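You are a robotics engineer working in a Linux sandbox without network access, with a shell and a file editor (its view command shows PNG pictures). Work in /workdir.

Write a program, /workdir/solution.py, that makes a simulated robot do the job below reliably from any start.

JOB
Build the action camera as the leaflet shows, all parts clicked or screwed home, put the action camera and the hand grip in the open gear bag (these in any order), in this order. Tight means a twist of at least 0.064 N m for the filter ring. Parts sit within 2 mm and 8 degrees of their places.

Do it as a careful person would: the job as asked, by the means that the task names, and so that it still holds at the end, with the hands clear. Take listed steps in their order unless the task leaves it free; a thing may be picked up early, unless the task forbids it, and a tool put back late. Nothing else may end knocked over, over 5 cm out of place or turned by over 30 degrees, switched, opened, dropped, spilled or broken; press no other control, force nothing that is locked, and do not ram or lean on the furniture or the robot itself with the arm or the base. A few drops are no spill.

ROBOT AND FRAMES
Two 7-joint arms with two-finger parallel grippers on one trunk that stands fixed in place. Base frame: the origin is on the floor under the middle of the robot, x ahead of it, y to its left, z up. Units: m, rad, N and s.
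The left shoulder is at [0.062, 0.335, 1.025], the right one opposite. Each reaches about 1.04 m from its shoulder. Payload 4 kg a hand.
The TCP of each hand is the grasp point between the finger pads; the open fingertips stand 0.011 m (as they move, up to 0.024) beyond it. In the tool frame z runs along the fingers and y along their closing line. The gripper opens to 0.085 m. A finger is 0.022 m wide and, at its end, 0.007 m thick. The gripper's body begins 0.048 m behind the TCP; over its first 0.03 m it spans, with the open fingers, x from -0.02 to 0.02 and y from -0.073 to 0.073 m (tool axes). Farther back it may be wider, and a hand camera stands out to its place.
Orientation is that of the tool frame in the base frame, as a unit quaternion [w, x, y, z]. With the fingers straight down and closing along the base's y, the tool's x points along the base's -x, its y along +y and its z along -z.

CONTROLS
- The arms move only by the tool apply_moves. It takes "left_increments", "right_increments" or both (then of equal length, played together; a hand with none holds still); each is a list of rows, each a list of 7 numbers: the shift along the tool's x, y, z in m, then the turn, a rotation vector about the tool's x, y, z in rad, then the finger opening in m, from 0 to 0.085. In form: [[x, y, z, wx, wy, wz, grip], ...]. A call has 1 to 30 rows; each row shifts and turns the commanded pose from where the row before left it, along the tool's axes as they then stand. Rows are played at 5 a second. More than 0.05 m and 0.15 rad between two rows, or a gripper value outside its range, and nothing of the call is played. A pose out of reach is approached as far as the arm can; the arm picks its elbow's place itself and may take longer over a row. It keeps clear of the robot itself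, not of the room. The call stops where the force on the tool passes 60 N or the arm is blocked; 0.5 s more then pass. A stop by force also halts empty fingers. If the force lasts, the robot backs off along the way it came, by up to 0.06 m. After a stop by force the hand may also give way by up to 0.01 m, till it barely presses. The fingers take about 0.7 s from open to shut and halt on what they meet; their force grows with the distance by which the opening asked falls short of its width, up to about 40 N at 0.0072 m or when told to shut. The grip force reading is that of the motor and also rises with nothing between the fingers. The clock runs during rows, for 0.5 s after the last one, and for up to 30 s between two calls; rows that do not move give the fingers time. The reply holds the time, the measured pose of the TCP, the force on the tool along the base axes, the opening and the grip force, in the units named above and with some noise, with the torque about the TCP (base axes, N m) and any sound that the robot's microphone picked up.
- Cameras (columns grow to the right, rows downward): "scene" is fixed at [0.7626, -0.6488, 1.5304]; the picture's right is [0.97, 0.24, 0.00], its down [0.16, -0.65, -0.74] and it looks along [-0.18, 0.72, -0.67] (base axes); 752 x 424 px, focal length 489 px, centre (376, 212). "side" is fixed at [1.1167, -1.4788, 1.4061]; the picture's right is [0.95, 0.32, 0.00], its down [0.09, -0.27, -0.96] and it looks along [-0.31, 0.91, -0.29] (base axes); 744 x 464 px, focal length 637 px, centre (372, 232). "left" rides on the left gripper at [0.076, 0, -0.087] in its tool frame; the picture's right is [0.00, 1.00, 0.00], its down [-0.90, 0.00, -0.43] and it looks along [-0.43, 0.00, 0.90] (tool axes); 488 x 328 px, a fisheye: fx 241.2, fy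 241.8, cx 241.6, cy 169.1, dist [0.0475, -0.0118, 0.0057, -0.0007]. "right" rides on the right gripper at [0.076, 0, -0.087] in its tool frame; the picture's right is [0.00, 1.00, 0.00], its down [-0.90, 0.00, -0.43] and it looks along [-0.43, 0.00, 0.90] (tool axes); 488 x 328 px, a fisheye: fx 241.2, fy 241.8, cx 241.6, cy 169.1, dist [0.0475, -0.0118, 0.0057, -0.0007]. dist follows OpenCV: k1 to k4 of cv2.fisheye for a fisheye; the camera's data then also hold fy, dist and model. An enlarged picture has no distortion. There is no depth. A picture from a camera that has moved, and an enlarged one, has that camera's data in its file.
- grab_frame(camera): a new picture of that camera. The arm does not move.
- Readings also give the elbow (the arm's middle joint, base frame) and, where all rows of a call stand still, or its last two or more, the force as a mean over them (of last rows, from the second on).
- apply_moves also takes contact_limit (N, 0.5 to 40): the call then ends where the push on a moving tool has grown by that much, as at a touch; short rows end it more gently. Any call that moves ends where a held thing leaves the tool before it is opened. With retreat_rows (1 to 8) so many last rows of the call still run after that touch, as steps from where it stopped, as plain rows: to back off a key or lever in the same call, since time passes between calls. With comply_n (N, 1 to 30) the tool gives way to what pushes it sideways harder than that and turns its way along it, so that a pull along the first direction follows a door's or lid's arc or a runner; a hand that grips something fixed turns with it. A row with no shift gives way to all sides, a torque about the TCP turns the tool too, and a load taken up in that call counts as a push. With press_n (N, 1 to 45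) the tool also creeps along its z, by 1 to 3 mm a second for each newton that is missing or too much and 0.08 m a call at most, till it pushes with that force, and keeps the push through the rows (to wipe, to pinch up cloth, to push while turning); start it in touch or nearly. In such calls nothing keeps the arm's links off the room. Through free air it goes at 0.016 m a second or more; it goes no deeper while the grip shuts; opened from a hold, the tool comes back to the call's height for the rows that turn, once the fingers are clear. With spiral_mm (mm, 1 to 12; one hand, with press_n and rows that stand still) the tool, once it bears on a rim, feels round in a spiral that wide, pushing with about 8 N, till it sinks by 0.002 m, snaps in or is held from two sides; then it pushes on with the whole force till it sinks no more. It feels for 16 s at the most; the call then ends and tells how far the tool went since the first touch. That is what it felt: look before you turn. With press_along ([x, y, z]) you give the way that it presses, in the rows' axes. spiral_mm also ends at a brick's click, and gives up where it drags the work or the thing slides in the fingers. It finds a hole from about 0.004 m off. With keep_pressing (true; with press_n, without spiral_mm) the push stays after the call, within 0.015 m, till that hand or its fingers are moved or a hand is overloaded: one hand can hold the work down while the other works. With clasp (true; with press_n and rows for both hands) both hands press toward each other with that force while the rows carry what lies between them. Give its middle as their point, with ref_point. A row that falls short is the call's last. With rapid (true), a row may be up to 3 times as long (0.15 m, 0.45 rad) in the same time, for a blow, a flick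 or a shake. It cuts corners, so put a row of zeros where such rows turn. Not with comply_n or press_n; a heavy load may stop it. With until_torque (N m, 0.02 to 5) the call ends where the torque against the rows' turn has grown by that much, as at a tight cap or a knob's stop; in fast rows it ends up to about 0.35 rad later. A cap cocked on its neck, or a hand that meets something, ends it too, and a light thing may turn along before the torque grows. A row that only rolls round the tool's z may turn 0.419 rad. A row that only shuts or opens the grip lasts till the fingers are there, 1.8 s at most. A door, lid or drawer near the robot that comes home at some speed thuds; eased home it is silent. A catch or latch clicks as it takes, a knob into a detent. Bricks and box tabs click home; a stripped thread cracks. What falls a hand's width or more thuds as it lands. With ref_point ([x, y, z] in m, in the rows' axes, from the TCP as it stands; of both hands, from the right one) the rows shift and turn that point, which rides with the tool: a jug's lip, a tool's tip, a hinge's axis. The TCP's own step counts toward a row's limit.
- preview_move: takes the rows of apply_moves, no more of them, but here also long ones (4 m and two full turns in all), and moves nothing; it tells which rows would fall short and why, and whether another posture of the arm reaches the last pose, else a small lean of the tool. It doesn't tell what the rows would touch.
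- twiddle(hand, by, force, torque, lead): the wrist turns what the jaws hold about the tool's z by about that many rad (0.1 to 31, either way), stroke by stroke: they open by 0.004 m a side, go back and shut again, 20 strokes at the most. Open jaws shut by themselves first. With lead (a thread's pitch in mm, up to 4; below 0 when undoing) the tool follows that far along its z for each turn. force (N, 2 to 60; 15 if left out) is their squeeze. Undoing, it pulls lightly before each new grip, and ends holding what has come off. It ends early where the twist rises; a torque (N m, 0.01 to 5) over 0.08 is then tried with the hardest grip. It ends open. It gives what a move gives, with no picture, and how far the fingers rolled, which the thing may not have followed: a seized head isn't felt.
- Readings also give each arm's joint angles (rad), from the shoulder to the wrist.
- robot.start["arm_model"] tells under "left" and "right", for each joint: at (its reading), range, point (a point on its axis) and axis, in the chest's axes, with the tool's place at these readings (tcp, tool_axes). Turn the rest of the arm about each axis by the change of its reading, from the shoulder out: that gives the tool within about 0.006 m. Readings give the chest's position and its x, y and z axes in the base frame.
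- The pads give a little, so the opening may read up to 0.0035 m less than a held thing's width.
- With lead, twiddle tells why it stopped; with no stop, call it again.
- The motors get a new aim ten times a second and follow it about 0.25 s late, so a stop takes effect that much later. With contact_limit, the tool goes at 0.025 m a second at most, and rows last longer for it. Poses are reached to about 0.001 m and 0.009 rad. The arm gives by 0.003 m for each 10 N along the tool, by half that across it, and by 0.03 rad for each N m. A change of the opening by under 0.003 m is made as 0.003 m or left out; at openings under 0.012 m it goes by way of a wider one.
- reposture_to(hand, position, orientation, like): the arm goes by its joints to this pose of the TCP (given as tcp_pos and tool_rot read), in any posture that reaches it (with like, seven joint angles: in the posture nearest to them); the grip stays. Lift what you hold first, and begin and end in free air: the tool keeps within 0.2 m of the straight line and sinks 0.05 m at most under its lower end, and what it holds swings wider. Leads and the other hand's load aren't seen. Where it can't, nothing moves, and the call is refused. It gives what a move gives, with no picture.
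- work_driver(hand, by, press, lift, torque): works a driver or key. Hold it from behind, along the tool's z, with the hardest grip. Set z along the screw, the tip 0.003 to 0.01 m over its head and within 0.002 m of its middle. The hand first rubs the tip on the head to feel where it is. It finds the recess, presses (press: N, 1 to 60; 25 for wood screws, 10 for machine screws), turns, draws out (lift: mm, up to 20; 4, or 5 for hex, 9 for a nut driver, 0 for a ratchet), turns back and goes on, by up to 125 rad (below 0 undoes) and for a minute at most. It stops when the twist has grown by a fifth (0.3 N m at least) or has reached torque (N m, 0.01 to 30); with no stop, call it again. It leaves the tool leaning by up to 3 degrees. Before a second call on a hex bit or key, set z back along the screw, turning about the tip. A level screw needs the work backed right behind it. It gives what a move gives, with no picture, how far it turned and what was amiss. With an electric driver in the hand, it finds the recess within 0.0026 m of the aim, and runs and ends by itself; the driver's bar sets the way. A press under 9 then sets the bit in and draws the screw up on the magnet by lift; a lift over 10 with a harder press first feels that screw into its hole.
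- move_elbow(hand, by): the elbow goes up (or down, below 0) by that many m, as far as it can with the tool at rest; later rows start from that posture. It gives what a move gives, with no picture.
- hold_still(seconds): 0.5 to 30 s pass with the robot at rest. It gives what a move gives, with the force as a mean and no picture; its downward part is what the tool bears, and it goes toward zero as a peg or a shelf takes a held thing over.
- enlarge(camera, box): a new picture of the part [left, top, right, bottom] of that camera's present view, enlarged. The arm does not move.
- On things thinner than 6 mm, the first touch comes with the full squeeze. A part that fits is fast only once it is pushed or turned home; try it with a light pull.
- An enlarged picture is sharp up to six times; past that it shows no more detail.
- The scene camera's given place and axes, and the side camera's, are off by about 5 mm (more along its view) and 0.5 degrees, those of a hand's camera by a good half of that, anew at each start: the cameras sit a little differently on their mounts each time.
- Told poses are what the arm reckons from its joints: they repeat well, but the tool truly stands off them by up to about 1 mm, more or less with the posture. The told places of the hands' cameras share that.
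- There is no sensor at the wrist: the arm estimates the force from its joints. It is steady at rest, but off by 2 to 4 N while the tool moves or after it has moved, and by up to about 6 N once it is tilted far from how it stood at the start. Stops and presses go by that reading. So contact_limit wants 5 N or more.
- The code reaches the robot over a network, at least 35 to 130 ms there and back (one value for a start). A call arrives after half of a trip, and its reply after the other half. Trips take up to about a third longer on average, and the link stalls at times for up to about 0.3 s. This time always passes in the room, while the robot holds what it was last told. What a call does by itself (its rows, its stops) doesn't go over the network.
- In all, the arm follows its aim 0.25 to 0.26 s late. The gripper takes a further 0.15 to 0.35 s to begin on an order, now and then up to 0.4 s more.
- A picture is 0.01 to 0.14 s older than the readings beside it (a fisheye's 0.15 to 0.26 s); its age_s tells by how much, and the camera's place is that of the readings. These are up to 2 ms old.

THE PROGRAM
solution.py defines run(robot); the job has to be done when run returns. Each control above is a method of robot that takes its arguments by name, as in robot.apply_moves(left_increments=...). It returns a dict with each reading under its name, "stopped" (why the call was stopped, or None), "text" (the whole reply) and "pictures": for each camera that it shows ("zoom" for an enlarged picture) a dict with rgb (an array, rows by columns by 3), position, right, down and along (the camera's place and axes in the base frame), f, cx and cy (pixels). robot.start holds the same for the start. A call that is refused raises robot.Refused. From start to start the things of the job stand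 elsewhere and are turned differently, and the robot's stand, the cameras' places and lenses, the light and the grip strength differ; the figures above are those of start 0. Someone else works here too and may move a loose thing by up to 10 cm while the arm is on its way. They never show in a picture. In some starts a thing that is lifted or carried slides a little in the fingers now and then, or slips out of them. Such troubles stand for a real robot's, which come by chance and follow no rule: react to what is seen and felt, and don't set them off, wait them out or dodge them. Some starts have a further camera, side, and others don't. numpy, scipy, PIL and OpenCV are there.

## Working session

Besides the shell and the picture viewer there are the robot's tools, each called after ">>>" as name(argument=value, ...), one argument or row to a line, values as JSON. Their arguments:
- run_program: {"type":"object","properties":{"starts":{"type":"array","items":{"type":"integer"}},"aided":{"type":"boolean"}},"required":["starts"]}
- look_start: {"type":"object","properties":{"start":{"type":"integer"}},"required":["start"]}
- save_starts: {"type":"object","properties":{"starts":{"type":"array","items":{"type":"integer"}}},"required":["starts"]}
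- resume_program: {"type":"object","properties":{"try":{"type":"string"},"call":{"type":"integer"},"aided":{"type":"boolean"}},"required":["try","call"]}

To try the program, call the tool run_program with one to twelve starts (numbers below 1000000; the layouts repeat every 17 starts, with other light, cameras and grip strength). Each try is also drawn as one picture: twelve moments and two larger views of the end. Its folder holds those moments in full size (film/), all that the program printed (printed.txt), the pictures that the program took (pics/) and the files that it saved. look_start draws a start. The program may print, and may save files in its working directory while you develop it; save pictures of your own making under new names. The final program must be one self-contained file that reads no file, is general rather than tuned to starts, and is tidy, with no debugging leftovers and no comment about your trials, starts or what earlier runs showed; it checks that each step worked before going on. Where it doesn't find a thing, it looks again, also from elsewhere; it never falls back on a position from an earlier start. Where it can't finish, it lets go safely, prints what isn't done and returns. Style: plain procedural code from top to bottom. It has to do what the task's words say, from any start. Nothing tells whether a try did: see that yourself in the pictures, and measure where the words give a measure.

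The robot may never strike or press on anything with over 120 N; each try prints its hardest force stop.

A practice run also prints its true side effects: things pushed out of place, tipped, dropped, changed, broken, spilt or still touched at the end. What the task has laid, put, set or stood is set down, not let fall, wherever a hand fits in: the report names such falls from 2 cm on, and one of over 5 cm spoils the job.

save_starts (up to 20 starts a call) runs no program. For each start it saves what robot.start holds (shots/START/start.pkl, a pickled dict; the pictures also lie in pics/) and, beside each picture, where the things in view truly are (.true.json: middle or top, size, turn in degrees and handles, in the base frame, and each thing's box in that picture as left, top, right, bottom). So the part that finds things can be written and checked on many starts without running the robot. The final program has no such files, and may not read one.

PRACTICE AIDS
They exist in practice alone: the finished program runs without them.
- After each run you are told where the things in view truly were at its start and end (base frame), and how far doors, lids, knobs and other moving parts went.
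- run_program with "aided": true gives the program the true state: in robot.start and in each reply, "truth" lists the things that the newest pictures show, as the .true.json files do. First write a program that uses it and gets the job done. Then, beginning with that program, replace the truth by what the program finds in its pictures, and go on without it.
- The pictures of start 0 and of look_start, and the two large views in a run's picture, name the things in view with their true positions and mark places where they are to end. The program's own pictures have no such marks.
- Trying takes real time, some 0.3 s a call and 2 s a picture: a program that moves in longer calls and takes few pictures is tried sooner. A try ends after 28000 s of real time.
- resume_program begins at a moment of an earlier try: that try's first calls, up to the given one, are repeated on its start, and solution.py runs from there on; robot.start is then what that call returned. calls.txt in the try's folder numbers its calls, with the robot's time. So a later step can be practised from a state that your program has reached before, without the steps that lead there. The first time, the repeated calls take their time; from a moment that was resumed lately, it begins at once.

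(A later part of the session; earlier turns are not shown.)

```bash
cd /workdir; cat src/h_look.py src/i_plan.py
```

```text
# ---------------------------------------------------------------- looking

FURNITURE = ("board", "leaflet", "bag")
LOOSE = ("hand grip", "front cover", "body", "battery", "lens module", "filter ring", "memory card", "lens cap", "shutter cap")
# The share of its edges that a thing shows at least where it has been found.
FOUND = 0.45


def told_camera(shot):
    pose = shift(shot["position"])
    pose[:3, :3] = Rotation.from_matrix(np.transpose([shot["right"], shot["down"], shot["along"]])).as_matrix()
    return pose


def photograph(target, radius):
    """An enlarged picture by the working hand of what lies within radius of the target."""
    hand = state["hand"]
    lens = state["robot"].start["pictures"][hand]
    ray = carry(inverse(tcp() @ MOUNT), target)
    angle = np.arccos(unit(ray)[2])
    middle = (lens["cx"], lens["cy"]) + lens["f"] * (angle + lens["dist"][0] * angle**3) * unit(ray[:2])
    half = int(np.clip(lens["f"] * radius / np.linalg.norm(ray), 41, 160))
    middle = np.clip(middle, half, np.subtract(lens["rgb"].shape[1::-1], half)).astype(int)
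    shot = ask("enlarge", camera=hand, box=np.r_[middle - half, middle + half].tolist())["pictures"]["zoom"]
    image = cv2.GaussianBlur(shot["rgb"].astype(np.float32), (0, 0), 0.7) / state["tint"].get(hand, np.float32(1))
    tool = shift(-state["offset"][hand]) @ told_camera(shot) @ inverse(MOUNT)
    blinds = moved(tool, fingers_shape(round(reading("gripper_width"), 4)))["solids"]
    return masked({"hand": hand, "tool": tool, "f": shot["f"], "centre": np.array([shot["cx"], shot["cy"]]) - 0.5,
                   "image": image, "blinds": blinds, "free": np.ones(image.shape[:2], bool)}, blinds, 1.5 * MM)


def past_load(picture):
    """The picture without what the hand holds."""
    if not state["held"]:
        return picture
    solids = moved(picture["tool"] @ state["grip"], state["shapes"][state["held"]])["solids"]
    return masked(dict(picture, blinds=picture["blinds"] + solids), solids, 1.5 * MM)


def viewpoint(hand, target, distance, lean, roll=0.0, slant=0.24):
    """The tool pose from which the camera sees the target at this distance, slanted from the fingers' line."""
    x, y, _ = target - SHOULDER[hand]
    eye = MOUNT[:3, 3] + distance * np.array([-np.sin(slant), 0, np.cos(slant)])
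    return shift(target) @ turn(0, 0, np.arctan2(y, x)) @ turn(0, -lean, 0) @ fingers_down(np.pi + roll) @ shift(-eye)


def solids_but(*names):
    return [solid for name in state["at"] if name not in names for solid in placed(name)["solids"]]


def look_at(name, distance, radius, slant=0.24, across=None):
    """A picture of a thing from a pose with a clear view of it; with across, from that direction or its opposite."""
    shape = placed(name)
    target, points = middle_of(shape), thinned(shape["edges"], 60)[:, :3]
    others, heights = solids_but(name, "board"), grown(relief(), 0.016)
    options = []
    for hand in [state["hand"]] if state["held"] else HANDS:
        for lean in np.arange(0, 0.8, 0.15):
            for roll in np.arange(-2.1, 2.2, 0.7):
                tool = viewpoint(hand, target, distance, lean, roll, slant)
                tool = raised(tool, max(0.02 - headroom(tool, hand_points(OPEN), heights), 0))
                eye = carry(tool, MOUNT[:3, 3])
                cost = strain(hand, tool) + 0.5 * (hand != state["hand"]) + 10 * hidden(points, eye, others).mean()
                options.append((cost - (0 if across is None else 8 * abs(across @ unit(eye - target))), hand, tool))
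    _, hand, tool = min(options, key=lambda option: option[0])
    use(hand)
    travel(tool)
    return past_load(photograph(target, radius))


def tint_of(images):
    """The colour in which a camera shows the board's mat, which is the coolest of what is bright and wide."""
    colours = np.vstack([image.reshape(-1, 3)[::7] for image in images]) + 8
    colours = colours[(colours[:, 1] > np.percentile(colours[:, 1], 55)) & (colours.max(1) < 255)]
    coolness = colours[:, 2] / colours[:, 0]
    low, high = np.percentile(coolness, (70, 90))
    tint = colours[(coolness > low) & (coolness < high)].mean(0) - 8
    return np.float32(tint / tint[1])


def overview():
    """Pictures that together show the whole work place."""
    pictures = []
    for hand in sorted(HANDS, key=lambda hand: hand != state["hand"]):
        use(hand)
        near, far = (0.13, 0.22) if hand == "left" else (-0.13, -0.13)
        for target, distance, lean in (((0.42, near, 0.76), 0.4, 0.24), ((0.68, far, 0.76), 0.43, 0.55)):
            travel(viewpoint(hand, np.array(target), distance, lean), OPEN)
            pictures.append(photograph(np.array(target), 0.54 * distance))
        if hand not in state["tint"]:
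            state["tint"][hand] = tint_of([picture["image"] for picture in pictures[-2:]])
            for picture in pictures[-2:]:
                picture["image"] /= state["tint"][hand]
    return pictures


def draw_map(pictures, names):
    """Puts the furniture and these loose things on the map; what isn't seen stays off it."""
    packed = {name: inverse(state["at"]["bag"]) @ state["at"][name] for name in state["packed"]}
    state["at"] = {}
    for name in FURNITURE:
        board = placed("board")["solids"] if "board" in state["at"] else []
        pose, score = find_furniture(name, [masked(picture, board, 2 * MM) for picture in pictures])
        if score < 0.12:
            raise Mishap(f"the {name} isn't to be seen")
        state["at"][name] = pose
        if name != "board":
            pictures = [masked(picture, placed(name)["solids"], 2 * MM) for picture in pictures]
    state["at"].update({name: state["at"]["bag"] @ pose for name, pose in packed.items()})
    if state["holder"] is not None:
        state["at"]["holder"] = state["at"]["board"] @ state["holder"]
    for name in names:
        pose, score = find_part(name, pictures, relief())
        if score > 0.12:
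            state["at"][name] = pose
        if score > 0.25:
            pictures = [masked(picture, placed(name)["solids"], MM) for picture in pictures]


def calibrate():
    """Finds how the working hand's camera truly sits, from the finger pads at several openings."""
    hand, sights = state["hand"], []
    spots = carry(state["at"]["board"], np.c_[square(0.2, 0.05) * (1, 0), np.full(81, 9 * MM)])
    spot = min(spots, key=lambda spot: abs(np.linalg.norm(spot - SHOULDER[hand]) - 0.6))
    travel(viewpoint(hand, spot, 0.29, 0, slant=0.6))
    for opening in (0.012, 0.035, 0.06, OPEN):
        set_fingers(opening)
        ask("hold_still", seconds=0.8)
        picture = photograph(tcp()[:3, 3], max(opening / 2 + 0.022, 0.03))
        sights.append((pads_shape(reading("gripper_width")),
                       dict(picture, tool=np.eye(4), blinds=[], free=np.ones_like(picture["free"]),
                            colours=np.full((len(COLOURS), *picture["free"].shape), 0.4, np.float32))))
    pads, picture = sights[1]
    starts = np.array([shift(MOUNT[:3, :3] @ (x, y, z)) for x, y in square(7.5 * MM, 1.5 * MM) for z in (-5 * MM, 0, 5 * MM)])
    mount = inverse(search(pads, starts, [picture], MM, np.array([2, 2, 4, 10, 10, 10]) * MM)[0]) @ MOUNT
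    prior = np.diag(1 / np.repeat([0.004, 0.006], 3) ** 2)
    for blur in (3, 2, 2, 1.5, 1.5, 1, 1, 1, 1):
        state["mount"][hand], lever, off = mount, -adjoint(mount), inverse(MOUNT) @ mount
        normals, pulls, _ = zip(*[edge_terms(pads, np.eye(4), picture, blur) for pads, picture in sights])
        mount = mount @ motion(np.linalg.solve(lever.T @ sum(normals) @ lever + prior,
                                               lever.T @ sum(pulls) - prior @ np.r_[off[:3, 3], rotvec_of(off)]))


def survey():
    """Maps all that lies about."""
    pictures = overview()
    for hand in sorted(set(HANDS) - set(state["calibrated"]), key=lambda hand: hand != state["hand"]):
        if not state["at"]:
            draw_map(pictures, ["hand grip"])
        use(hand)
        calibrate()
        state["calibrated"].append(hand)
    draw_map(pictures, [name for name in LOOSE if name not in state["fitted"] + state["packed"]])


def radius_of(name):
    return np.ptp(state["shapes"][name]["edges"][:, :3], axis=0).max() / 2


def measure(name, picture, reach=4 * MM, sure=None):
    """Corrects the place of a thing that is known to within reach, or as sure as given; tells whether it shows there."""
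    shape, pose = state["shapes"][name], state["at"][name]
    level = abs(pose[2, :3]).max() > 0.999
    up, tilt = (pose[2, :3].round(), 0.003) if level else (pose[2, :3], 0.05)
    spin = 0.001 if name in ROUND and up[2] == 1 else 0.1
    doubt = np.array([sure, sure, sure, tilt, tilt, sure / 0.05] if sure else [2 * MM, 2 * MM, MM, tilt, tilt, spin])
    if not sure:
        starts = np.array([shift(x, y, 0) @ pose for x, y in square(reach, 2 * MM)])
        pose = search(shape, starts, [picture], 1.5 * MM, doubt * (1, 1, 1, 1, 1, 2), 6)[0]
    pose = nudged(pose[None], np.r_[0, 0, 0, swing(pose[:3, :3] @ up, UP)][None], middle_of(shape))[0]
    pose, share = refine(shape, pose, picture, doubt, solids_but(name, "board"))
    if share >= FOUND:
        state["at"][name] = pose
    return share >= FOUND


def measure_grip(picture):
    """Corrects where the held thing sits in the fingers."""
    name, known = state["held"], state["grip"]
    shape, picture = state["shapes"][name], dict(picture, tool=np.eye(4), blinds=fingers_shape(round(reading("gripper_width"), 4))["solids"])
    doubt = np.array([1.5 * MM, 0.3 * MM, 0.7 * MM, 0.004, 0.02, 0.004])
    pose, share = refine(shape, known, picture, doubt)
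    steps = np.array([(x, 0, z, 0, pitch, 0) for x, z in square(9 * MM, 3 * MM) for pitch in np.arange(-0.45, 0.5, 0.15)])
    starts = nudged(np.tile(known, (len(steps), 1, 1)), steps, middle_of(shape))
    slid = search(shape, starts, [picture], 2 * MM, np.array([4 * MM, 0.5 * MM, 4 * MM, 0, 0.2, 0]), 6)[0]
    slid, slid_share = refine(shape, slid, picture, doubt)
    if max(share, slid_share) < 0.3:
        raise Mishap(f"the {name} isn't to be seen in the fingers")
    state["grip"] = slid if slid_share > share + 0.05 else pose


def resting_pose(name, pictures):
    """How a thing lies near its mapped place, and the share of its edges that show."""
    shape, others = state["shapes"][name], solids_but(name, "board")
    places, ground = middle_of(placed(name))[:2] + square(9 * MM, 3 * MM), relief(*LOOSE, "holder")
    starts = np.vstack([spread(name, rest, places, ground, 0.2) for rest in rests(name)])
    flat = search(shape, starts, pictures, 2 * MM, FLAT * 0.3, 8)[0]
    flat, share = refine(shape, flat, pictures[-1], np.array([2 * MM, 2 * MM, 0.5 * MM, 0.003, 0.003, 0.1]), others)
    if share < 0.75 and np.ptp(ground[cells_of(places.mean(0) + circle(2.5 * radius_of(name)))]) > 0:
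        # It may lean on the edge of the board.
        starts = np.vstack([spread(name, rest, places[::4], np.full_like(ground, TABLE + 4 * MM), 0.3) for rest in rests(name)])
        starts = np.vstack([nudged(starts, np.tile([0, 0, 0, *lean, 0], (len(starts), 1)), middle_of(shape)) for lean in circle(0.56, count=8)])
        leaning = search(shape, starts, pictures, 3 * MM, np.array([0.02, 0.02, 0.004, 0.25, 0.25, 0.5]))[0]
        leaning, leaning_share = refine(shape, leaning, pictures[-1], np.array([2 * MM, 2 * MM, MM, 0.1, 0.1, 0.1]), others)
        if leaning_share > share + 0.2:
            return leaning, leaning_share
    return flat, share


def locate(name):
    """Finds from close by how a thing lies; where it isn't in its place, looks for it round about."""
    if name not in state["at"]:
        raise Mishap(f"the {name} isn't to be seen")
    for _ in range(2):
        pictures = [look_at(name, 0.21, radius_of(name) + 0.022)]
        pose, share = resting_pose(name, pictures)
        if share >= FOUND and pose[2, 2] < 0.7:
            # Which end of a lying thing is its top shows only from the side.
            state["at"][name] = pose
            pictures.insert(0, look_at(name, 0.19, radius_of(name) + 0.022, 0.55, pose[:3, 2]))
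            pose, share = resting_pose(name, pictures)
        if share >= FOUND:
            state["at"][name] = pose
            return
        picture = masked(look_at(name, 0.32, 0.17), solids_but(name, "board"), MM)
        state["at"][name] = find_part(name, [picture], relief(name))[0]
    raise Mishap(f"the {name} isn't where it was seen")


# ---------------------------------------------------------------- planning a move
# A goal is a cost and a pose for the thing; a grasp is the tool's pose in the thing's frame.

# A thing's widths, first the one by which it is fitted; the height of the spot gripped, and how far the fingertips pass it.
GRIPS = {"body": ((47.9, 73.8), 7, 4), "memory card": ((2.0,), 17, 4), "battery": ((40.4, 15), 16, 3),
         "lens module": ((40.8, 36), 16, 3), "front cover": ((47.9, 73.8), 8, 4), "filter ring": ((28.8,), 5, 1.5),
         "lens cap": ((35.4,), 5, 2), "shutter cap": ((13.7,), 5, 2.5), "hand grip": ((33.6,), 88, 8)}
PITCHES = (0, 0.15, 0.3, 0.45, 0.6, 0.8, 1.0, np.pi / 2, 2.35)


def grasps(name, square_on):
    """The cost, width and pose of each grasp; with square_on, only those with which a part can be fitted."""
    widths, height, depth = GRIPS[name]
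    if name == "body" and "front cover" in state["fitted"]:
        height = 26
    count = 12 if name in ROUND else 2 if square_on else 2 * len(widths)
    for k in range(count):
        second = k % len(widths) if count == 4 else 0
        yaw = 2 * np.pi * k / count + (np.pi / 2 if name == "memory card" else 0)
        for pitch in {sign * pitch for pitch in PITCHES[:1 if square_on else None] for sign in (1, -1)}:
            # A slanted finger reaches lower with its corner.
            width, past = widths[second] * MM, (depth - 3 * abs(np.sin(2 * pitch))) * MM
            yield (0.6 * min(abs(pitch), 0.5) + 0.3 * second, width, shift(0, 0, height * MM) @ turn(0, 0, yaw)
                   @ turn(0, pitch, 0) @ fingers_down(0) @ shift(0, 0, past - fingertip(width)))


def opening_for(width):
    return round(min(width + 11 * MM, OPEN), 4)


def effort(hand, tool, width, maps):
    """The cost of having the hand there: for its strain, and for each margin that it doesn't keep."""
    cost = max(strain(hand, tool), strain(hand, raised(tool, 0.04)))
    if cost == np.inf:
        return cost
    points = hand_points(width, opening_for(width))
    for heights, penalty in zip(maps, (0.4, 0.8, np.inf)):
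        if headroom(tool, points, heights) > MM:
            break
        cost += penalty
    return cost


def choose(name, goals, square_on=False, without=None):
    """The best hand, width, grasp and goal for moving a thing, or None."""
    heights = relief(name, without)
    maps = [grown(heights, margin * MM) for margin in (10, 6, 2)]
    picks = [(cost + 0.2 * (hand != state["hand"]) + effort(hand, state["at"][name] @ grasp, width, maps), hand, width, grasp)
             for hand in HANDS for cost, width, grasp in grasps(name, square_on)]
    least, best = np.inf, None
    for pick_cost, hand, width, grasp in sorted(picks, key=lambda pick: pick[0]):
        for goal_cost, goal in sorted(goals, key=lambda goal: goal[0]):
            if pick_cost + goal_cost >= least:
                break
            cost = pick_cost + goal_cost + effort(hand, goal @ grasp, width, maps)
            if cost < least:
                least, best = cost, (hand, width, grasp, goal)
    return best


def room(blocked):
    return cv2.distanceTransform(np.uint8(~blocked), cv2.DIST_L2, 5) * CELL


def spot_costs(name):
    """Cell by cell, how bad a place it is for setting the thing down."""
    heights, ground = relief(name), relief(*LOOSE, "holder")
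    feet = np.vstack([placed(furniture)["edges"][:, :3] for furniture in FURNITURE])
    feet = np.transpose(cells_of(feet[feet[:, 2] < TABLE + 0.01]))[:, ::-1].astype(np.int32)
    table = cv2.fillConvexPoly(np.zeros(ground.shape, np.uint8), cv2.convexHull(feet), 1) > 0
    radius = 1.2 * radius_of(name) if name != "hand grip" else 0.018
    level = room(~table | (cv2.morphologyEx(ground, cv2.MORPH_GRADIENT, np.ones((3, 3))) > MM)) - radius
    clear = room((heights > ground + MM) | (ground > TABLE + 0.02)) - radius
    from_tall = room(heights > TABLE + 0.07)
    reach = sum((np.linalg.norm(GRID - SHOULDER[hand][:2], axis=2) - 0.6).clip(0) for hand in HANDS)
    cost = 40 * (0.025 - level).clip(0) + 40 * (0.035 - clear).clip(0) + 30 * (0.11 - from_tall).clip(0) + 8 * reach
    cost += 20 * (0.09 - clear).clip(0) if name == "hand grip" else 0.7 * (ground < TABLE + MM)
    return np.where((level > 5 * MM) & (clear > 8 * MM), cost, np.inf)


def free_spots(name):
    """Goals for setting a thing aside: upright if it can be, else lying such that it can be stood up next."""
    ground, here = relief(*LOOSE, "holder"), state["at"].get(name, tcp())
    cost = spot_costs(name) + 2 * np.linalg.norm(GRID - here[:2, 3], axis=2)
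    goals = []
    for _ in range(8):
        cell = np.unravel_index(cost.argmin(), cost.shape)
        outward = unit(np.r_[GRID[cell], 0])
        for rest in rests(name)[:1 if here[2, 2] > 0.7 else 3] if cost[cell] < np.inf else []:
            for yaw in np.arange(12) * np.pi / 6:
                goal = shift(*GRID[cell], ground[cell]) @ turn(0, 0, yaw) @ rest
                goals.append((cost[cell] + (0 if rest[2, 2] > 0.7 else 8 + 3 * abs(goal[:3, 2] @ outward)), goal))
        cost[np.linalg.norm(GRID - GRID[cell], axis=2) < 0.03] = np.inf
    return goals


def obstacle(name, goals, spared, square_on=False):
    """The nearest loose thing without which there would be a way to move this one."""
    others = [other for other in LOOSE if other in state["at"] and other not in (name, "memory card", *spared, *state["packed"])]
    others.sort(key=lambda other: np.linalg.norm(state["at"][other][:3, 3] - state["at"][name][:3, 3]))
    return next((other for other in others if choose(name, goals, square_on, other)), None)
```

```bash
cd /workdir; cat src/j_handle.py
```

```text
# ---------------------------------------------------------------- picking up and setting down

def way_out(tool):
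    """The direction in which the open fingers leave a thing: as near to upward as their faces allow."""
    return unit(UP - tool[2, 1] * tool[:3, 1])


def backed_off(tool, distance):
    return shift(distance * way_out(tool)) @ tool


def inspect(name):
    return measure(name, photograph(middle_of(placed(name)), radius_of(name) + 0.014))


def pick(name, hand, width, grasp):
    """Takes the thing up; returns False, with nothing touched, if the last look doesn't show it."""
    use(hand)
    travel(backed_off(state["at"][name] @ grasp, 0.035), opening_for(width))
    if not inspect(name):
        return False
    tool = state["at"][name] @ grasp
    creep(backed_off(tool, 0.028), MM)
    if straight(backed_off(tool, 3 * MM), 5 * MM, contact_limit=8):
        raise Mishap(f"the fingers met something on the way to the {name}")
    creep(tool, 0.4 * MM)
    set_fingers(0)
    if abs(reading("gripper_width") - width) > min(3.5 * MM, width / 2):
        raise Mishap(f"the fingers missed the {name}")
    x, _, z = (inverse(tcp()) @ tool)[:3, 3]
    state.update(held=name, width=width, grip=shift(x, 0, z) @ inverse(grasp))
    pose = state["at"].pop(name)
    if name == "memory card" and state["holder"] is None:
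        state["at"]["holder"], state["holder"] = pose, inverse(state["at"]["board"]) @ pose
        state["shapes"][name] = SHAPES[name]
    straight(raised(tcp(), 0.016), 5 * MM)
    return True


def held_pose():
    return tcp() @ state["grip"]


def release():
    state["at"][state["held"]], state["held"] = held_pose(), None
    set_fingers(opening_for(state["width"]))
    straight(backed_off(tcp(), 0.035), 0.01)


def set_down(goal, rise=0.02):
    """Lowers the held thing to the goal till it bears, and lets it go."""
    name = state["held"]
    travel(within_reach(raised(goal, rise) @ inverse(state["grip"])))
    measure_grip(photograph(carry(held_pose(), middle_of(state["shapes"][name])), radius_of(name) + 0.014))
    tool = goal @ inverse(state["grip"])
    creep(within_reach(raised(tool, rise - 4 * MM)), 0.7 * MM)
    for _ in range(2):
        if not straight(tool, 5 * MM, contact_limit=6):
            straight(raised(tool, -0.02), 2 * MM, contact_limit=6)
        if held_pose()[2, 3] < goal[2, 3] + 4 * MM:
            release()
            if not inspect(name):
                locate(name)
            return
        straight(raised(tcp(), 5 * MM))
    raise Mishap(f"the {name} met something on its way down")


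def put_aside(name, spared=()):
    """Moves a thing to a free spot, after whatever is in the way of that."""
    for _ in range(3):
        locate(name)
        goals = free_spots(name)
        choice = choose(name, goals)
        if not choice:
            other = obstacle(name, goals, spared)
            if not other:
                break
            put_aside(other, (name, *spared))
        elif pick(name, *choice[:3]):
            return set_down(choice[3])
    raise Mishap(f"the {name} can't be got at")


def fetch(name, goals_for, square_on=False):
    """Picks a thing up so that it can go to one of its goals, and returns that goal.
    Where there is no such way, the thing or what hinders it is first set down elsewhere."""
    for _ in range(5):
        locate(name)
        goals = goals_for(name)
        choice = choose(name, goals, square_on)
        if not choice:
            other = obstacle(name, goals, (), square_on)
            put_aside(other or ("body" if name == "memory card" else name), (name,))
        elif pick(name, *choice[:3]):
            return choice[3]
    raise Mishap(f"the {name} can't be got at")


# ---------------------------------------------------------------- building

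# The leaflet's order. For each part, in mm from the body's foot: its place along the body, its height when home,
# the height from which on it has to be in line, and that at which it first bears when it is.
SEATS = {"memory card": (SLOT_X, 4, 14, 4), "battery": (BATTERY_X, 4, 14, 4), "lens module": (LENS_X, 4, 14, 10.7),
         "front cover": (0, 14, 29, 15.3), "filter ring": (LENS_X, 31.5, 40.5, 38.9), "lens cap": (LENS_X, 35, 42, 36),
         "shutter cap": (POST_X, 31, 36.5, 36.4)}
SNAPS = ("lens module", "front cover", "lens cap", "shutter cap")
# Where else to aim, along the tool's x and y in mm, when a part bears on a rim.
SIDESTEPS = ((0, 0), (0, 0), (0.5, 0), (-0.5, 0), (0, 0.4), (0, -0.4), (1, 0), (-1, 0))


def seats(name):
    x, z = SEATS[name][:2]
    count = 12 if name in ROUND else SAME.get(name, 1)
    return [(0, state["at"]["body"] @ shift(x * MM, 0, z * MM) @ turn(0, 0, 2 * np.pi * k / count)) for k in range(count)]


def place_body():
    """Sees to it that the body stands level, with room about it, where both arms work well."""
    for _ in range(3):
        body, costs = state["at"]["body"], spot_costs("body")
        if body[2, 2] > 0.999 and costs[cells_of(body[:3, 3])] < costs.min() + (2.5 if state["fitted"] else 0.8):
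            return
        put_aside("body")


def height_in_body():
    return (inverse(state["at"]["body"]) @ held_pose())[2, 3] / MM


def press(force, rows=6):
    follow([tcp()] * rows, press_n=force)


def press_home(name):
    """Presses the part in, harder by steps till it snaps; tells whether it is home."""
    state["snapped"] = False
    if name not in SNAPS:
        press(10)
        return True
    for force in (10, 18, 26, 33, 39, 45):
        press(force)
        if state["snapped"]:
            return True
    return False


def insert(name, seat):
    """Lines the held part up with its seat, given in the body's frame, and pushes it in."""
    _, home, entry, bearing = SEATS[name]

    def tool_at(height, x=0, y=0):
        return state["at"]["body"] @ raised(seat, (height - home) * MM) @ inverse(state["grip"]) @ shift(x * MM, y * MM, 0)

    travel(tool_at(56, -radius_of(name) / MM - 15))
    picture = photograph((held_pose()[:3, 3] + middle_of(placed("body"))) / 2, radius_of(name) / 2 + 0.05)
    measure_grip(picture)
    if not measure("body", past_load(picture), 8 * MM):
        raise Mishap("the body isn't where it was seen")
    straight(tool_at(56))
    if straight(tool_at(entry + 5), 5 * MM, contact_limit=8):
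        raise Mishap(f"the {name} met something on its way down")
    for attempt, sidestep in enumerate(SIDESTEPS):
        creep(tool_at(entry + 3), 0.6 * MM)
        picture = photograph((held_pose()[:3, 3] + middle_of(placed("body"))) / 2, 0.046)
        measure_grip(picture)
        measure("body", past_load(picture), sure=None if attempt and name != "front cover" else 0.5 * MM)
        creep(tool_at(entry + 1.5, *sidestep), 0.2 * MM)
        idle = push()
        straight(tool_at(home - 3, *sidestep), 2 * MM, contact_limit=6)
        if height_in_body() < bearing + 1.3 and press_home(name):
            return idle
        ease_off(idle)
        straight(raised(tcp(), (entry + 4 - height_in_body()) * MM), 5 * MM)
    raise Mishap(f"the {name} doesn't go in")


def sits(name, seat, picture, heights=(0,)):
    """The part's pose in the body's frame as the picture shows it, or None where it doesn't show."""
    body, shape = state["at"]["body"], state["shapes"][name]
    fits = [refine(shape, body @ raised(seat, height), picture, np.array([0.4 * MM, 0.4 * MM, 2 * MM, 0.01, 0.01, 0.01]),
                   placed("body")["solids"]) for height in heights]
    pose, share = max(fits, key=lambda fit: fit[1])
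    return inverse(body) @ pose if share >= FOUND else None


def turn_ring(angle):
    """Turns the ring clockwise under a press, whose friction keeps the body still up to well over the twist asked for."""
    start = tcp()
    follow([start @ turn(0, 0, angle * t) for t in np.linspace(0, 1, 13)[1:]], press_n=15)


def body_turn(picture, most):
    """How far the body has turned clockwise about the lens, up to most; its place is corrected."""
    before, shape = state["at"]["body"], state["shapes"]["body"]
    lens = shift(LENS_X * MM, 0, 0)
    starts = np.array([shift(x, y, 0) @ before @ lens @ turn(0, 0, -angle) @ inverse(lens)
                       for angle in np.arange(-0.1, most + 0.1, 0.05) for x, y in square(4 * MM, 2 * MM)])
    state["at"]["body"] = search(shape, starts, [picture], 2 * MM, FLAT * 0.1, 6)[0]
    if not measure("body", picture, sure=MM):
        raise Mishap("the body isn't where it was seen")
    return -rotvec_of(inverse(before) @ state["at"]["body"])[2]


def screw_ring(seat, idle):
    """Screws the ring on, stroke by stroke, till it is down and takes the body round with it."""
    name, width, grip = "filter ring", state["width"], state["grip"]
    for _ in range(10):
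        turned = 0
        while turned < 0.15 and posture(state["hand"], tcp())[3] > -1.9:
            angle = min(1.5, posture(state["hand"], tcp())[3] + 2.3)
            turn_ring(angle)
            turned = body_turn(past_load(photograph(middle_of(placed("body")), 0.055)), angle)
        ease_off(idle)
        release()
        del state["at"][name]
        x, y, _ = held_pose()[:3, 3] - SHOULDER[state["hand"]]
        travel(shift(tcp()[:3, 3]) @ fingers_down(np.arctan2(y, x) + np.pi + 2.2))
        picture = photograph(middle_of(placed("body")), 0.05)
        measure("body", picture)
        ring = sits(name, seat, picture, np.arange(0, 9, 1.5) * MM)
        if ring is None:
            raise Mishap("the filter ring isn't on the lens")
        if turned >= 0.15 and ring[2, 3] < seat[2, 3] + MM:
            return
        tool = shift((state["at"]["body"] @ ring)[:3, 3] - (tcp() @ grip)[:3, 3]) @ tcp()
        if straight(raised(tool, 3 * MM), 5 * MM, contact_limit=8):
            raise Mishap("the fingers met something on the way to the filter ring")
        creep(tool, 0.5 * MM)
        idle = push()
        set_fingers(0)
        state.update(held=name, width=width, grip=grip)
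        press(15, 4)
    raise Mishap("the filter ring doesn't screw down")


def fit(name):
    place_body()
    goal = fetch(name, seats, square_on=True)
    seat = inverse(state["at"]["body"]) @ goal
    idle = insert(name, seat)
    if name == "filter ring":
        screw_ring(seat, idle)
    else:
        ease_off(idle)
        release()
        del state["at"][name]
    loose_shape = state["shapes"]["body"]
    state["shapes"]["body"] = exposed(joined(loose_shape, moved(seat, SHAPES[name]), overlap=0))
    picture = photograph(middle_of(placed("body")), 0.052)
    found = measure("body", picture, 8 * MM)
    whole_shape, state["shapes"]["body"] = state["shapes"]["body"], loose_shape
    pose = sits(name, seat, picture, np.arange(0, 9, 1.5) * MM) if found else None
    if pose is None or np.linalg.norm(pose[:3, 3] - seat[:3, 3]) > 1.5 * MM:
        raise Mishap(f"the {name} doesn't sit in its place")
    state["shapes"]["body"] = whole_shape
    state["fitted"].append(name)


# ---------------------------------------------------------------- packing

def locate_bag():
    picture = look_at("bag", 0.36, 0.17)
    known = state["at"]["bag"]
    starts = spread("bag", np.eye(4), known[:2, 3] + square(0.12, 0.015), np.full(GRID.shape[:2], TABLE), 0.15)
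    pose, score = search(SHAPES["bag"], starts, [masked(picture, solids_but("bag", *state["packed"]), 2 * MM)], 0.008, FLAT * 0.3, finest=0.6 * MM)
    if score < 0.05:
        raise Mishap("the bag isn't where it was seen")
    state["at"]["bag"] = pose


def bag_spots(name):
    """Goals on the bag's floor: for the camera across its middle, for the hand grip beside that."""
    bag, heights = state["at"]["bag"], grown(relief(name), 6 * MM)
    if name == "body":
        places = [(x, y, z, side * np.pi / 2) for x in (-6, 0, 6) for y in (-6, 0, 6) for z in (0, 6, 12) for side in (1, -1)]
    else:
        places = [(x, y, z, 0) for x in (-52, -46, 46, 52) for y in (-12, 0, 12) for z in (0, 4, 8)]
    goals = [(0.25 * z + 0.02 * abs(y), bag @ shift(x * MM, y * MM, (z + 3) * MM) @ turn(0, 0, yaw)) for x, y, z, yaw in places]
    return [(cost, goal) for cost, goal in goals if headroom(goal, points_of(state["shapes"][name]), heights) > -2 * MM]


def pack(name):
    locate_bag()
    goal = fetch(name, bag_spots)
    # The leaflet stands beside the bag, so the way leads in from the board's side.
    bag = state["at"]["bag"]
    front = bag[:3, 1] * np.sign(bag[:3, 1] @ (state["at"]["board"] - bag)[:3, 3])
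    travel(shift(0.17 * front + 0.05 * UP) @ goal @ inverse(state["grip"]))
    set_down(goal, 0.14)
    straight(within_reach(raised(tcp(), 0.085)))
    straight(shift(0.17 * front) @ tcp())
    state["packed"].append(name)


# ---------------------------------------------------------------- the job

def recover():
    """Frees the hand and lifts it clear."""
    if state["held"]:
        straight(raised(tcp(), 0.02))
        goal = min(free_spots(state["held"]), key=lambda goal: goal[0] + strain(state["hand"], goal[1] @ inverse(state["grip"])))[1]
        set_down(state["at"]["holder"] if state["held"] == "memory card" else goal)
    else:
        set_fingers(min(reading("gripper_width") + 0.01, OPEN))
        straight(raised(tcp(), 0.04))


def run(robot):
    state.update(robot=robot, reading=robot.start, hand="left", opening=OPEN, held=None, holder=None, at={}, tint={},
                 calibrated=[], fitted=[], packed=[], mount={hand: MOUNT for hand in HANDS},
                 shapes=dict(SHAPES, **{"memory card": joined(SHAPES["holder"], SHAPES["memory card"])}),
                 offset={hand: (told_camera(robot.start["pictures"][hand]) @ inverse(MOUNT))[:3, 3] - robot.start[hand + "_tcp_pos"]
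                         for hand in HANDS})
    use("right")
    work(robot)


def work(robot):
    steps = [(fit, name) for name in SEATS if name not in state["fitted"]] + [(pack, name) for name in ("body", "hand grip") if name not in state["packed"]]
    mapped = bool(state["at"])
    mishaps = 0
    while steps and mishaps < 8:
        step, name = steps[0]
        try:
            if not mapped:
                if mishaps:
                    recover()
                survey()
                locate("body")
                mapped = True
            step(name)
            steps.pop(0)
        except (Mishap, robot.Refused) as mishap:
            print(f"{name}: {mishap}")
            mapped, mishaps = False, mishaps + 1
    if steps:
        recover()
    park()
    print("not done: " + ", ".join(f"{step.__name__} the {name}" for step, name in steps) if steps else "done")
```

```bash
cd /workdir; cat src/a_geom.py src/b_shapes.py src/c_parts.py
```

```text
from functools import cache

import cv2
import numpy as np
from scipy.spatial import cKDTree
from scipy.spatial.transform import Rotation

MM = 0.001
UP = np.array([0.0, 0.0, 1.0])
HANDS = ("left", "right")
SHOULDER = {"left": np.array([0.062, 0.335, 1.025]), "right": np.array([0.062, -0.335, 1.025])}
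UPPER_ARM, FOREARM, WRIST = 0.4208, 0.3143, 0.3095
OPEN = 0.085

state = {}


def shift(*xyz):
    pose = np.eye(4)
    pose[:3, 3] = np.ravel(xyz)
    return pose


def turn(*rotvec):
    pose = np.eye(4)
    pose[:3, :3] = cv2.Rodrigues(np.ravel(rotvec).astype(float))[0]
    return pose


def inverse(pose):
    return np.linalg.inv(pose)


def carry(pose, points):
    return points @ pose[:3, :3].T + pose[:3, 3]


def rotvec_of(pose):
    return Rotation.from_matrix(pose[:3, :3]).as_rotvec()


def unit(v):
    return v / np.maximum(np.linalg.norm(v, axis=-1, keepdims=True), 1e-12)


def wrap(angle):
    return (angle + np.pi) % (2 * np.pi) - np.pi


def swing(a, b):
    """Rotation vector of the shortest turn from direction a to direction b."""
    axis = np.cross(a, b)
    return unit(axis) * np.arctan2(np.linalg.norm(axis), a @ b)


def fingers_down(yaw):
    return turn(0, 0, yaw) @ np.diag([-1.0, 1.0, -1.0, 1.0])


def lean_and_yaw(tool):
    lean = swing(-UP, tool[:3, 2])
    upright = turn(-lean) @ tool
    return lean, np.arctan2(-upright[0, 1], upright[1, 1])


def fingertip(opening):
    """How far the fingertips stand beyond the TCP."""
    return np.sqrt(0.05715**2 - (opening / 2 - 0.0055) ** 2) - 0.0326


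def posture(hand, tool):
    """Stretch, bearing, wrist bend and wrist roll of the arm with its elbow up."""
    span = tool[:3, 3] - WRIST * tool[:3, 2] - SHOULDER[hand]
    stretch, bearing = np.linalg.norm(span), np.arctan2(span[1], span[0])
    inner = np.arccos(np.clip((stretch**2 + FOREARM**2 - UPPER_ARM**2) / (2 * stretch * FOREARM), -1, 1))
    slope = np.arcsin(span[2] / stretch) - inner
    forearm = np.array([np.cos(slope) * np.cos(bearing), np.cos(slope) * np.sin(bearing), np.sin(slope)])
    x, y, z = forearm @ tool[:3, :3]
    return stretch, bearing, np.arccos(z), np.arctan2(y, x)


def between(hand, start, goal, step=0.04, twist=0.13):
    """Tool poses along a straight line; the wrist rolls the way that avoids its stop."""
    (lean0, yaw0), (lean1, yaw1) = lean_and_yaw(start), lean_and_yaw(goal)
    (_, bearing0, _, roll0), (_, bearing1, _, roll1) = posture(hand, start), posture(hand, goal)
    guess = roll1 - roll0 + bearing1 - bearing0
    yaw = guess + wrap(yaw1 - yaw0 - guess)
    way = goal[:3, 3] - start[:3, 3]
    count = int(max(np.linalg.norm(way) / step, np.hypot(yaw, np.linalg.norm(lean1 - lean0)) / twist)) + 1
    return [shift(start[:3, 3] + t * way) @ turn(lean0 + t * (lean1 - lean0)) @ fingers_down(yaw0 + t * yaw)
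            for t in np.linspace(0, 1, count + 1)[1:]]


# ---------------------------------------------------------------- shapes
# A shape holds convex solids (rows of planes), edge samples (point, tangent, the normals of the two
# faces that meet there, 1 if seen only as an outline) and paint samples (point, normal, colour).

# Ranges of log(red / green), log(blue / green) and brightness, where the board's mat is neutral.
COLOURS = {"dark": ((-0.15, 0.04), (0.0, 0.25), (0, 0.48)), "grey": ((-0.12, 0.0), (0.06, 0.2), (0.2, 1.1)),
           "white": ((-0.1, 0.02), (0.03, 0.2), (0.5, 9)), "blue": ((-0.8, 0.0), (0.24, 1.3), (0, 1.2)),
           "orange": ((0.3, 0.9), (-1.5, -0.1), (0.2, 9)), "teal": ((-2.5, -0.3), (-0.1, 0.3), (0.1, 9)),
           "red": ((0.45, 2.5), (-0.25, 0.25), (0.15, 9)), "yellow": ((0.15, 0.5), (-3, -0.8), (0.1, 9)),
           "pale": ((-0.05, 0.03), (-0.04, 0.05), (0.3, 9)), "wood": ((0.05, 0.22), (-0.5, -0.09), (0.3, 9))}


def oblong(length, width, cut=(0, 0), x=0.0, y=0.0):
    a, b = length / 2, width / 2
    half = [(a, -b), (a, b)] if not cut[0] else [(a - cut[0], -b), (a, cut[1] - b), (a, b - cut[1]), (a - cut[0], b)]
    return np.vstack([half, -np.array(half)]) + (x, y)


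def circle(diameter, x=0.0, y=0.0, count=24):
    angle = np.arange(count) * 2 * np.pi / count
    return np.c_[np.cos(angle), np.sin(angle)] * diameter / 2 / np.cos(np.pi / count) + (x, y)


def edge_samples(a, b, normal_a, normal_b, spacing, outline_only=False):
    count = max(1, int(np.linalg.norm(b - a) / spacing))
    points = a + np.outer((np.arange(count) + 0.5) / count, b - a)
    return np.hstack([points * MM, np.tile([*unit(b - a), *normal_a, *normal_b, outline_only], (count, 1))])


def paint_samples(corners, normal, colour, spacing):
    middle, sides = corners.mean(0), np.roll(corners, -1, 0) - corners
    count = int(np.linalg.norm(corners - middle, axis=1).max() / spacing)
    a, b = np.mgrid[-count:count + 1, -count:count + 1].reshape(2, -1, 1) * spacing
    points = middle + a * unit(sides[0]) + b * np.cross(normal, unit(sides[0]))
    inward = unit(np.cross(normal, sides))
    depth = (points @ inward.T - (corners * inward).sum(1)).min(1)
    points = points[depth >= min(depth.max() - 1e-6, spacing / 3)]
    return np.hstack([points * MM, np.tile([*normal, list(COLOURS).index(colour)], (len(points), 1))])


def block(outline, levels, colour="dark", spacing=2.0):
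    """A convex upright solid. A level is a height, or a height and how far the outline is set in there."""
    outward = unit(np.roll(outline, -1, 0) - outline)[:, ::-1] * (1, -1)
    mitre = outward + np.roll(outward, 1, 0)
    mitre /= (mitre * outward).sum(1, keepdims=True)
    levels = [level if isinstance(level, tuple) else (level, 0) for level in levels]
    loops = [np.c_[outline - inset * mitre, np.full(len(outline), z)] for z, inset in levels]
    bands = [unit(np.cross(np.roll(a, -1, 0) - a, b - a)) for a, b in zip(loops, loops[1:])]
    faces = [np.tile(-UP, (len(outline), 1)), *bands, np.tile(UP, (len(outline), 1))]
    edges = []
    paint = [paint_samples(loops[0][::-1], -UP, colour, 2 * spacing), paint_samples(loops[-1], UP, colour, 2 * spacing)]
    for i in range(len(outline)):
        j = (i + 1) % len(outline)
        for k, loop in enumerate(loops):
            edges.append(edge_samples(loop[i], loop[j], faces[k][i], faces[k + 1][i], spacing))
        for low, high, band in zip(loops, loops[1:], bands):
            if high[0, 2] - low[0, 2] > 1.5 * spacing:
                edges.append(edge_samples(low[j], high[j], band[i], band[j], spacing, len(outline) > 8))
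                paint.append(paint_samples(np.array([low[i], low[j], high[j], high[i]]), band[i], colour, 3 * spacing))
    planes = [np.c_[band, (band * loop).sum(1) * MM] for band, loop in zip(bands, loops)]
    planes = np.vstack([*planes, [*-UP, -levels[0][0] * MM], [*UP, levels[-1][0] * MM]])
    return {"solids": [planes], "edges": np.vstack(edges), "paint": np.vstack(paint)}


def mark(outline, z, colour=None, spacing=2.0):
    """An outline drawn on an upward face; of two corners, a line."""
    corners = np.c_[outline, np.full(len(outline), z)]
    ends = np.roll(corners, -1, 0) if len(corners) > 2 else corners[1:]
    edges = [edge_samples(a, b, UP, UP, spacing) for a, b in zip(corners, ends)]
    paint = paint_samples(corners, UP, colour, 2 * spacing) if colour else np.zeros((0, 7))
    return {"solids": [], "edges": np.vstack(edges), "paint": paint}


def moved(pose, shape):
    spin, edges, paint = pose[:3, :3].T, shape["edges"].copy(), shape["paint"].copy()
    edges[:, :3], paint[:, :3] = carry(pose, edges[:, :3]), carry(pose, paint[:, :3])
    edges[:, 3:12] = (edges[:, 3:12].reshape(-1, 3) @ spin).reshape(-1, 9)
    paint[:, 3:6] = paint[:, 3:6] @ spin
    solids = [np.c_[s[:, :3] @ spin, s[:, 3] + s[:, :3] @ spin @ pose[:3, 3]] for s in shape["solids"]]
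    return {"solids": solids, "edges": edges, "paint": paint}


def joined(*shapes, overlap=3.0):
    """One shape of several; later paint covers the earlier paint that lies within overlap of it."""
    paint = shapes[0]["paint"]
    for shape in shapes[1:]:
        apart = cKDTree(shape["paint"][:, :3]).query(paint[:, :3])[0]
        paint = np.vstack([paint[apart > overlap * MM], shape["paint"]])
    return {"solids": [solid for shape in shapes for solid in shape["solids"]],
            "edges": np.vstack([shape["edges"] for shape in shapes]), "paint": paint}


def crossing(points, ways, planes, margin=0.0):
    """At what shares of their ways the points enter and leave a solid that is grown by margin."""
    outside = points @ planes[:, :3].T - planes[:, 3] - margin
    rate = ways @ planes[:, :3].T
    share = -outside / np.where(rate == 0, 1e-12, rate)
    return np.where(rate < 0, share, 0).max(1).clip(0), np.where(rate >= 0, share, 1).min(1)


def hidden(points, eye, solids, margin=0.0):
    """Which points have a solid between them and the eye."""
    result = np.zeros(len(points), bool)
    for planes in solids:
        result |= np.less(*crossing(points, eye - points, planes, margin))
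    return result


def exposed(shape):
    """The shape without the samples that can't be seen from above."""
    eyes = np.c_[circle(0.3, count=8), np.full(8, 0.2)]
    covered = {key: np.all([hidden(shape[key][:, :3], eye, shape["solids"], -0.15 * MM) for eye in eyes], 0)
               for key in ("edges", "paint")}
    return dict(shape, **{key: shape[key][~covered[key]] for key in covered})


def visible_edges(shape, eye):
    edges = shape["edges"]
    ray = unit(eye - edges[:, :3])
    a, b = (ray * edges[:, 6:9]).sum(1), (ray * edges[:, 9:12]).sum(1)
    # Beside a face seen almost edge-on, only its outer border can be told.
    crease = np.minimum(a, b) > 0.06
    outline = (a * b < 0) & (np.maximum(a, b) > 0)
    edges = edges[outline | (crease & (edges[:, 12] == 0))]
    return edges[~hidden(edges[:, :3], eye, shape["solids"], -0.15 * MM)]


def points_of(shape):
    return np.vstack([shape["edges"][:, :3], shape["paint"][:, :3]])


def middle_of(shape):
    return (shape["edges"][:, :3].min(0) + shape["edges"][:, :3].max(0)) / 2


# ---------------------------------------------------------------- the things of the job
# Each stands on its origin. Their sizes are given in mm.

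def line(a, b, z, spacing=2.0):
    return mark(np.array([a, b]), z, None, spacing)


TABLE = 0.74
CASE = oblong(73.7, 47.7, (6.6, 4.4))
LENS_X, BATTERY_X, POST_X, SLOT_X = -15.5, 13.95, 20.0, 29.0

SHAPES = {
    "body": joined(
        dict(block(CASE, [0.7, 14]), solids=block(CASE, [0, 13])["solids"]),
        mark(oblong(8.64, 41.46, x=29.4), 13, "grey", 1.5), mark(oblong(3.04, 33.05, x=SLOT_X), 13, "dark", 1.5),
        line((-34.13, -13.8), (-34.13, 13.8), 14), *[line((x, -20.5), (x, 20.5), 13) for x in (3.2, 5.8, 22.17)],
        *[line((-34.13, 13.8 * side), (-16.8, 21.16 * side), 14) for side in (1, -1)],
        *[line((-16.8, 21.16 * side), (22, 21.16 * side), 14) for side in (1, -1)], overlap=2),
    "memory card": joined(block(oblong(2.15, 32), [0, 24], "blue", 1.0), *[
        moved(turn(0, 0, side) @ turn(0, np.pi / 2, 0), mark(oblong(9.4, 22.1, x=-16.3), 1.08, "pale", 1.0))
        for side in (0, np.pi)], overlap=1.9),
    "battery": joined(block(oblong(15, 40.6), [(0, 0.8), 0.8, 24], "orange", 1.5), mark(oblong(10.1, 24.1), 24.2, "white", 1.5), overlap=2),
    "lens module": joined(block(oblong(36.1, 41.1), [(0, 0.9), 0.9, 24], "grey"), block(circle(18.8), [24, 34.85, (36, 0.96)]),
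                          mark(circle(14), 36.2, "blue")),
    "front cover": joined(block(oblong(74.1, 48.2, (6.8, 4.5)), [0, (17, 0.28)], "teal"), mark(circle(20.9, LENS_X), 17),
                          block(circle(5.45, POST_X, count=12), [17, 21.1, (22.1, 1)])),
    "filter ring": joined(block(circle(28.6), [0, (10, 0.35)], "white", 1.2), mark(circle(21), 9.9, "blue", 1.2), overlap=2),
    "lens cap": block(circle(35.4), [0, 8.5, (10, 1.15)], "dark", 1.5),
    "shutter cap": block(circle(13.57), [0, 7.74, (9, 1.19)], "red", 1.0),
    "hand grip": joined(block(circle(33.3), [2, 19]), block(circle(33), [19, (60, 1.3)], "yellow"),
                        block(circle(33), [(60, 1.3), 80], "yellow"), block(circle(33.8), [80, 90, (93.8, 7)]),
                        block(circle(5.85, count=12), [93.8, 99], "white")),
    "holder": joined(block(oblong(13.7, 41.65), [0, 8.85], "wood"), mark(oblong(3.7, 33.7), 8.85)),
    "board": exposed(joined(dict(mark(oblong(560, 250), 0, "wood", 10), edges=np.zeros((0, 13))),
                            block(oblong(500, 190), [0, 9], "wood", 10), mark(oblong(490, 182), 9, "pale", 10), overlap=15)),
    "leaflet": moved(turn(np.pi / 3, 0, 0), joined(
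        dict(mark(oblong(422, 304, y=154), 0, "pale", 10), solids=block(oblong(422, 304, y=154), [-4, 0], "pale", 50)["solids"]),
        *[line((-203, y), (203, y), 0, 10) for y in (98, 187, 274)],
        mark(oblong(106, 68, (8, 6), 100, 48), 0, "teal", 4), mark(circle(48, 78, 48), 0, "dark", 4),
        mark(oblong(70, 24, x=-103, y=52), 0, "teal", 4), overlap=8)),
    "bag": dict(joined(block(oblong(161, 111), [0, (122, -3)], "pale", 6), *[
        moved(turn(np.pi / 2 * side, 0, 0), mark(oblong(150, 5, y=113 * side), -58, "orange", 3)) for side in (1, -1)]),
        solids=[block(wall, [0, top], spacing=50)["solids"][0] for wall, top in (
            (oblong(170, 8, y=57), 125), (oblong(170, 8, y=-57), 125), (oblong(8, 120, x=82), 125),
            (oblong(8, 120, x=-82), 125), (oblong(160, 110), 3))]),
}
ROUND = ("filter ring", "lens cap", "shutter cap", "hand grip")
# The turns about its upright after which a thing looks and fits the same.
SAME = {"memory card": 2, "battery": 2, "lens module": 2, "board": 2, "bag": 2}


def pads_shape(opening):
    """The two finger pads in the tool's frame."""
    arc = np.linspace(0, np.pi / 2, 5)
    corner = np.c_[6.07 + 4.9 * np.cos(arc), 4.9 * np.sin(arc) - 4.9]
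    pad = block(np.vstack([(-10.97, -37.42), (10.97, -37.42), corner, corner[::-1] * (-1, 1)]), [0, 5.06, 6.61], "dark", 1.0)
    x, y, z = pad["edges"][:, :3].T / MM
    pad["edges"] = pad["edges"][(y > -37.4) | (z > 5) | (abs(x) > 10.9)]
    pad = moved(shift(0, opening / 2 + 6.61 * MM, fingertip(opening)) @ turn(np.pi / 2, 0, 0), pad)
    return joined(pad, moved(turn(0, 0, np.pi), pad), overlap=0)


@cache
def fingers_shape(opening):
    """The pads, and what carries them."""
    half, tip = opening / 2 / MM, fingertip(opening) / MM
    links = np.float32([(half + 1, tip - 42), (half + 12, tip - 38), (half + 31, tip - 46),
                        (62 + half / 6, tip - 88 - min(half / 2, 12)), (62 + half / 6, -95), (8, -95)])
    finger = moved(turn(np.full(3, 2 * np.pi / 3**1.5)), joined(
        block(oblong(7.4, 33.5, x=half + 10.3, y=tip - 23.25), [-7.5, 7.5]),
        block(cv2.convexHull(links)[:, 0].astype(float), [-18, 18], spacing=3), overlap=0))
    return joined(pads_shape(opening), finger, moved(turn(0, 0, np.pi), finger), overlap=0)


PALM = joined(
    block(oblong(40, 74), [-104, -48], spacing=4), block(circle(76, count=12), [-330, -104], spacing=6),
    block(oblong(23, 33, x=-41.5), [-121, -85], spacing=3), block(oblong(44, 88, x=55), [-165, -141], spacing=5),
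    block(oblong(40, 12, x=55), [-125, -104], spacing=4),
    moved(shift(0.0816, 0, -0.1) @ turn(0, -0.445, 0), block(oblong(24, 32), [-12, 12], spacing=3)), overlap=0)
MOUNT = shift(0.076, 0, -0.087) @ turn(0, -0.445, 0) @ turn(0, 0, np.pi / 2)
```

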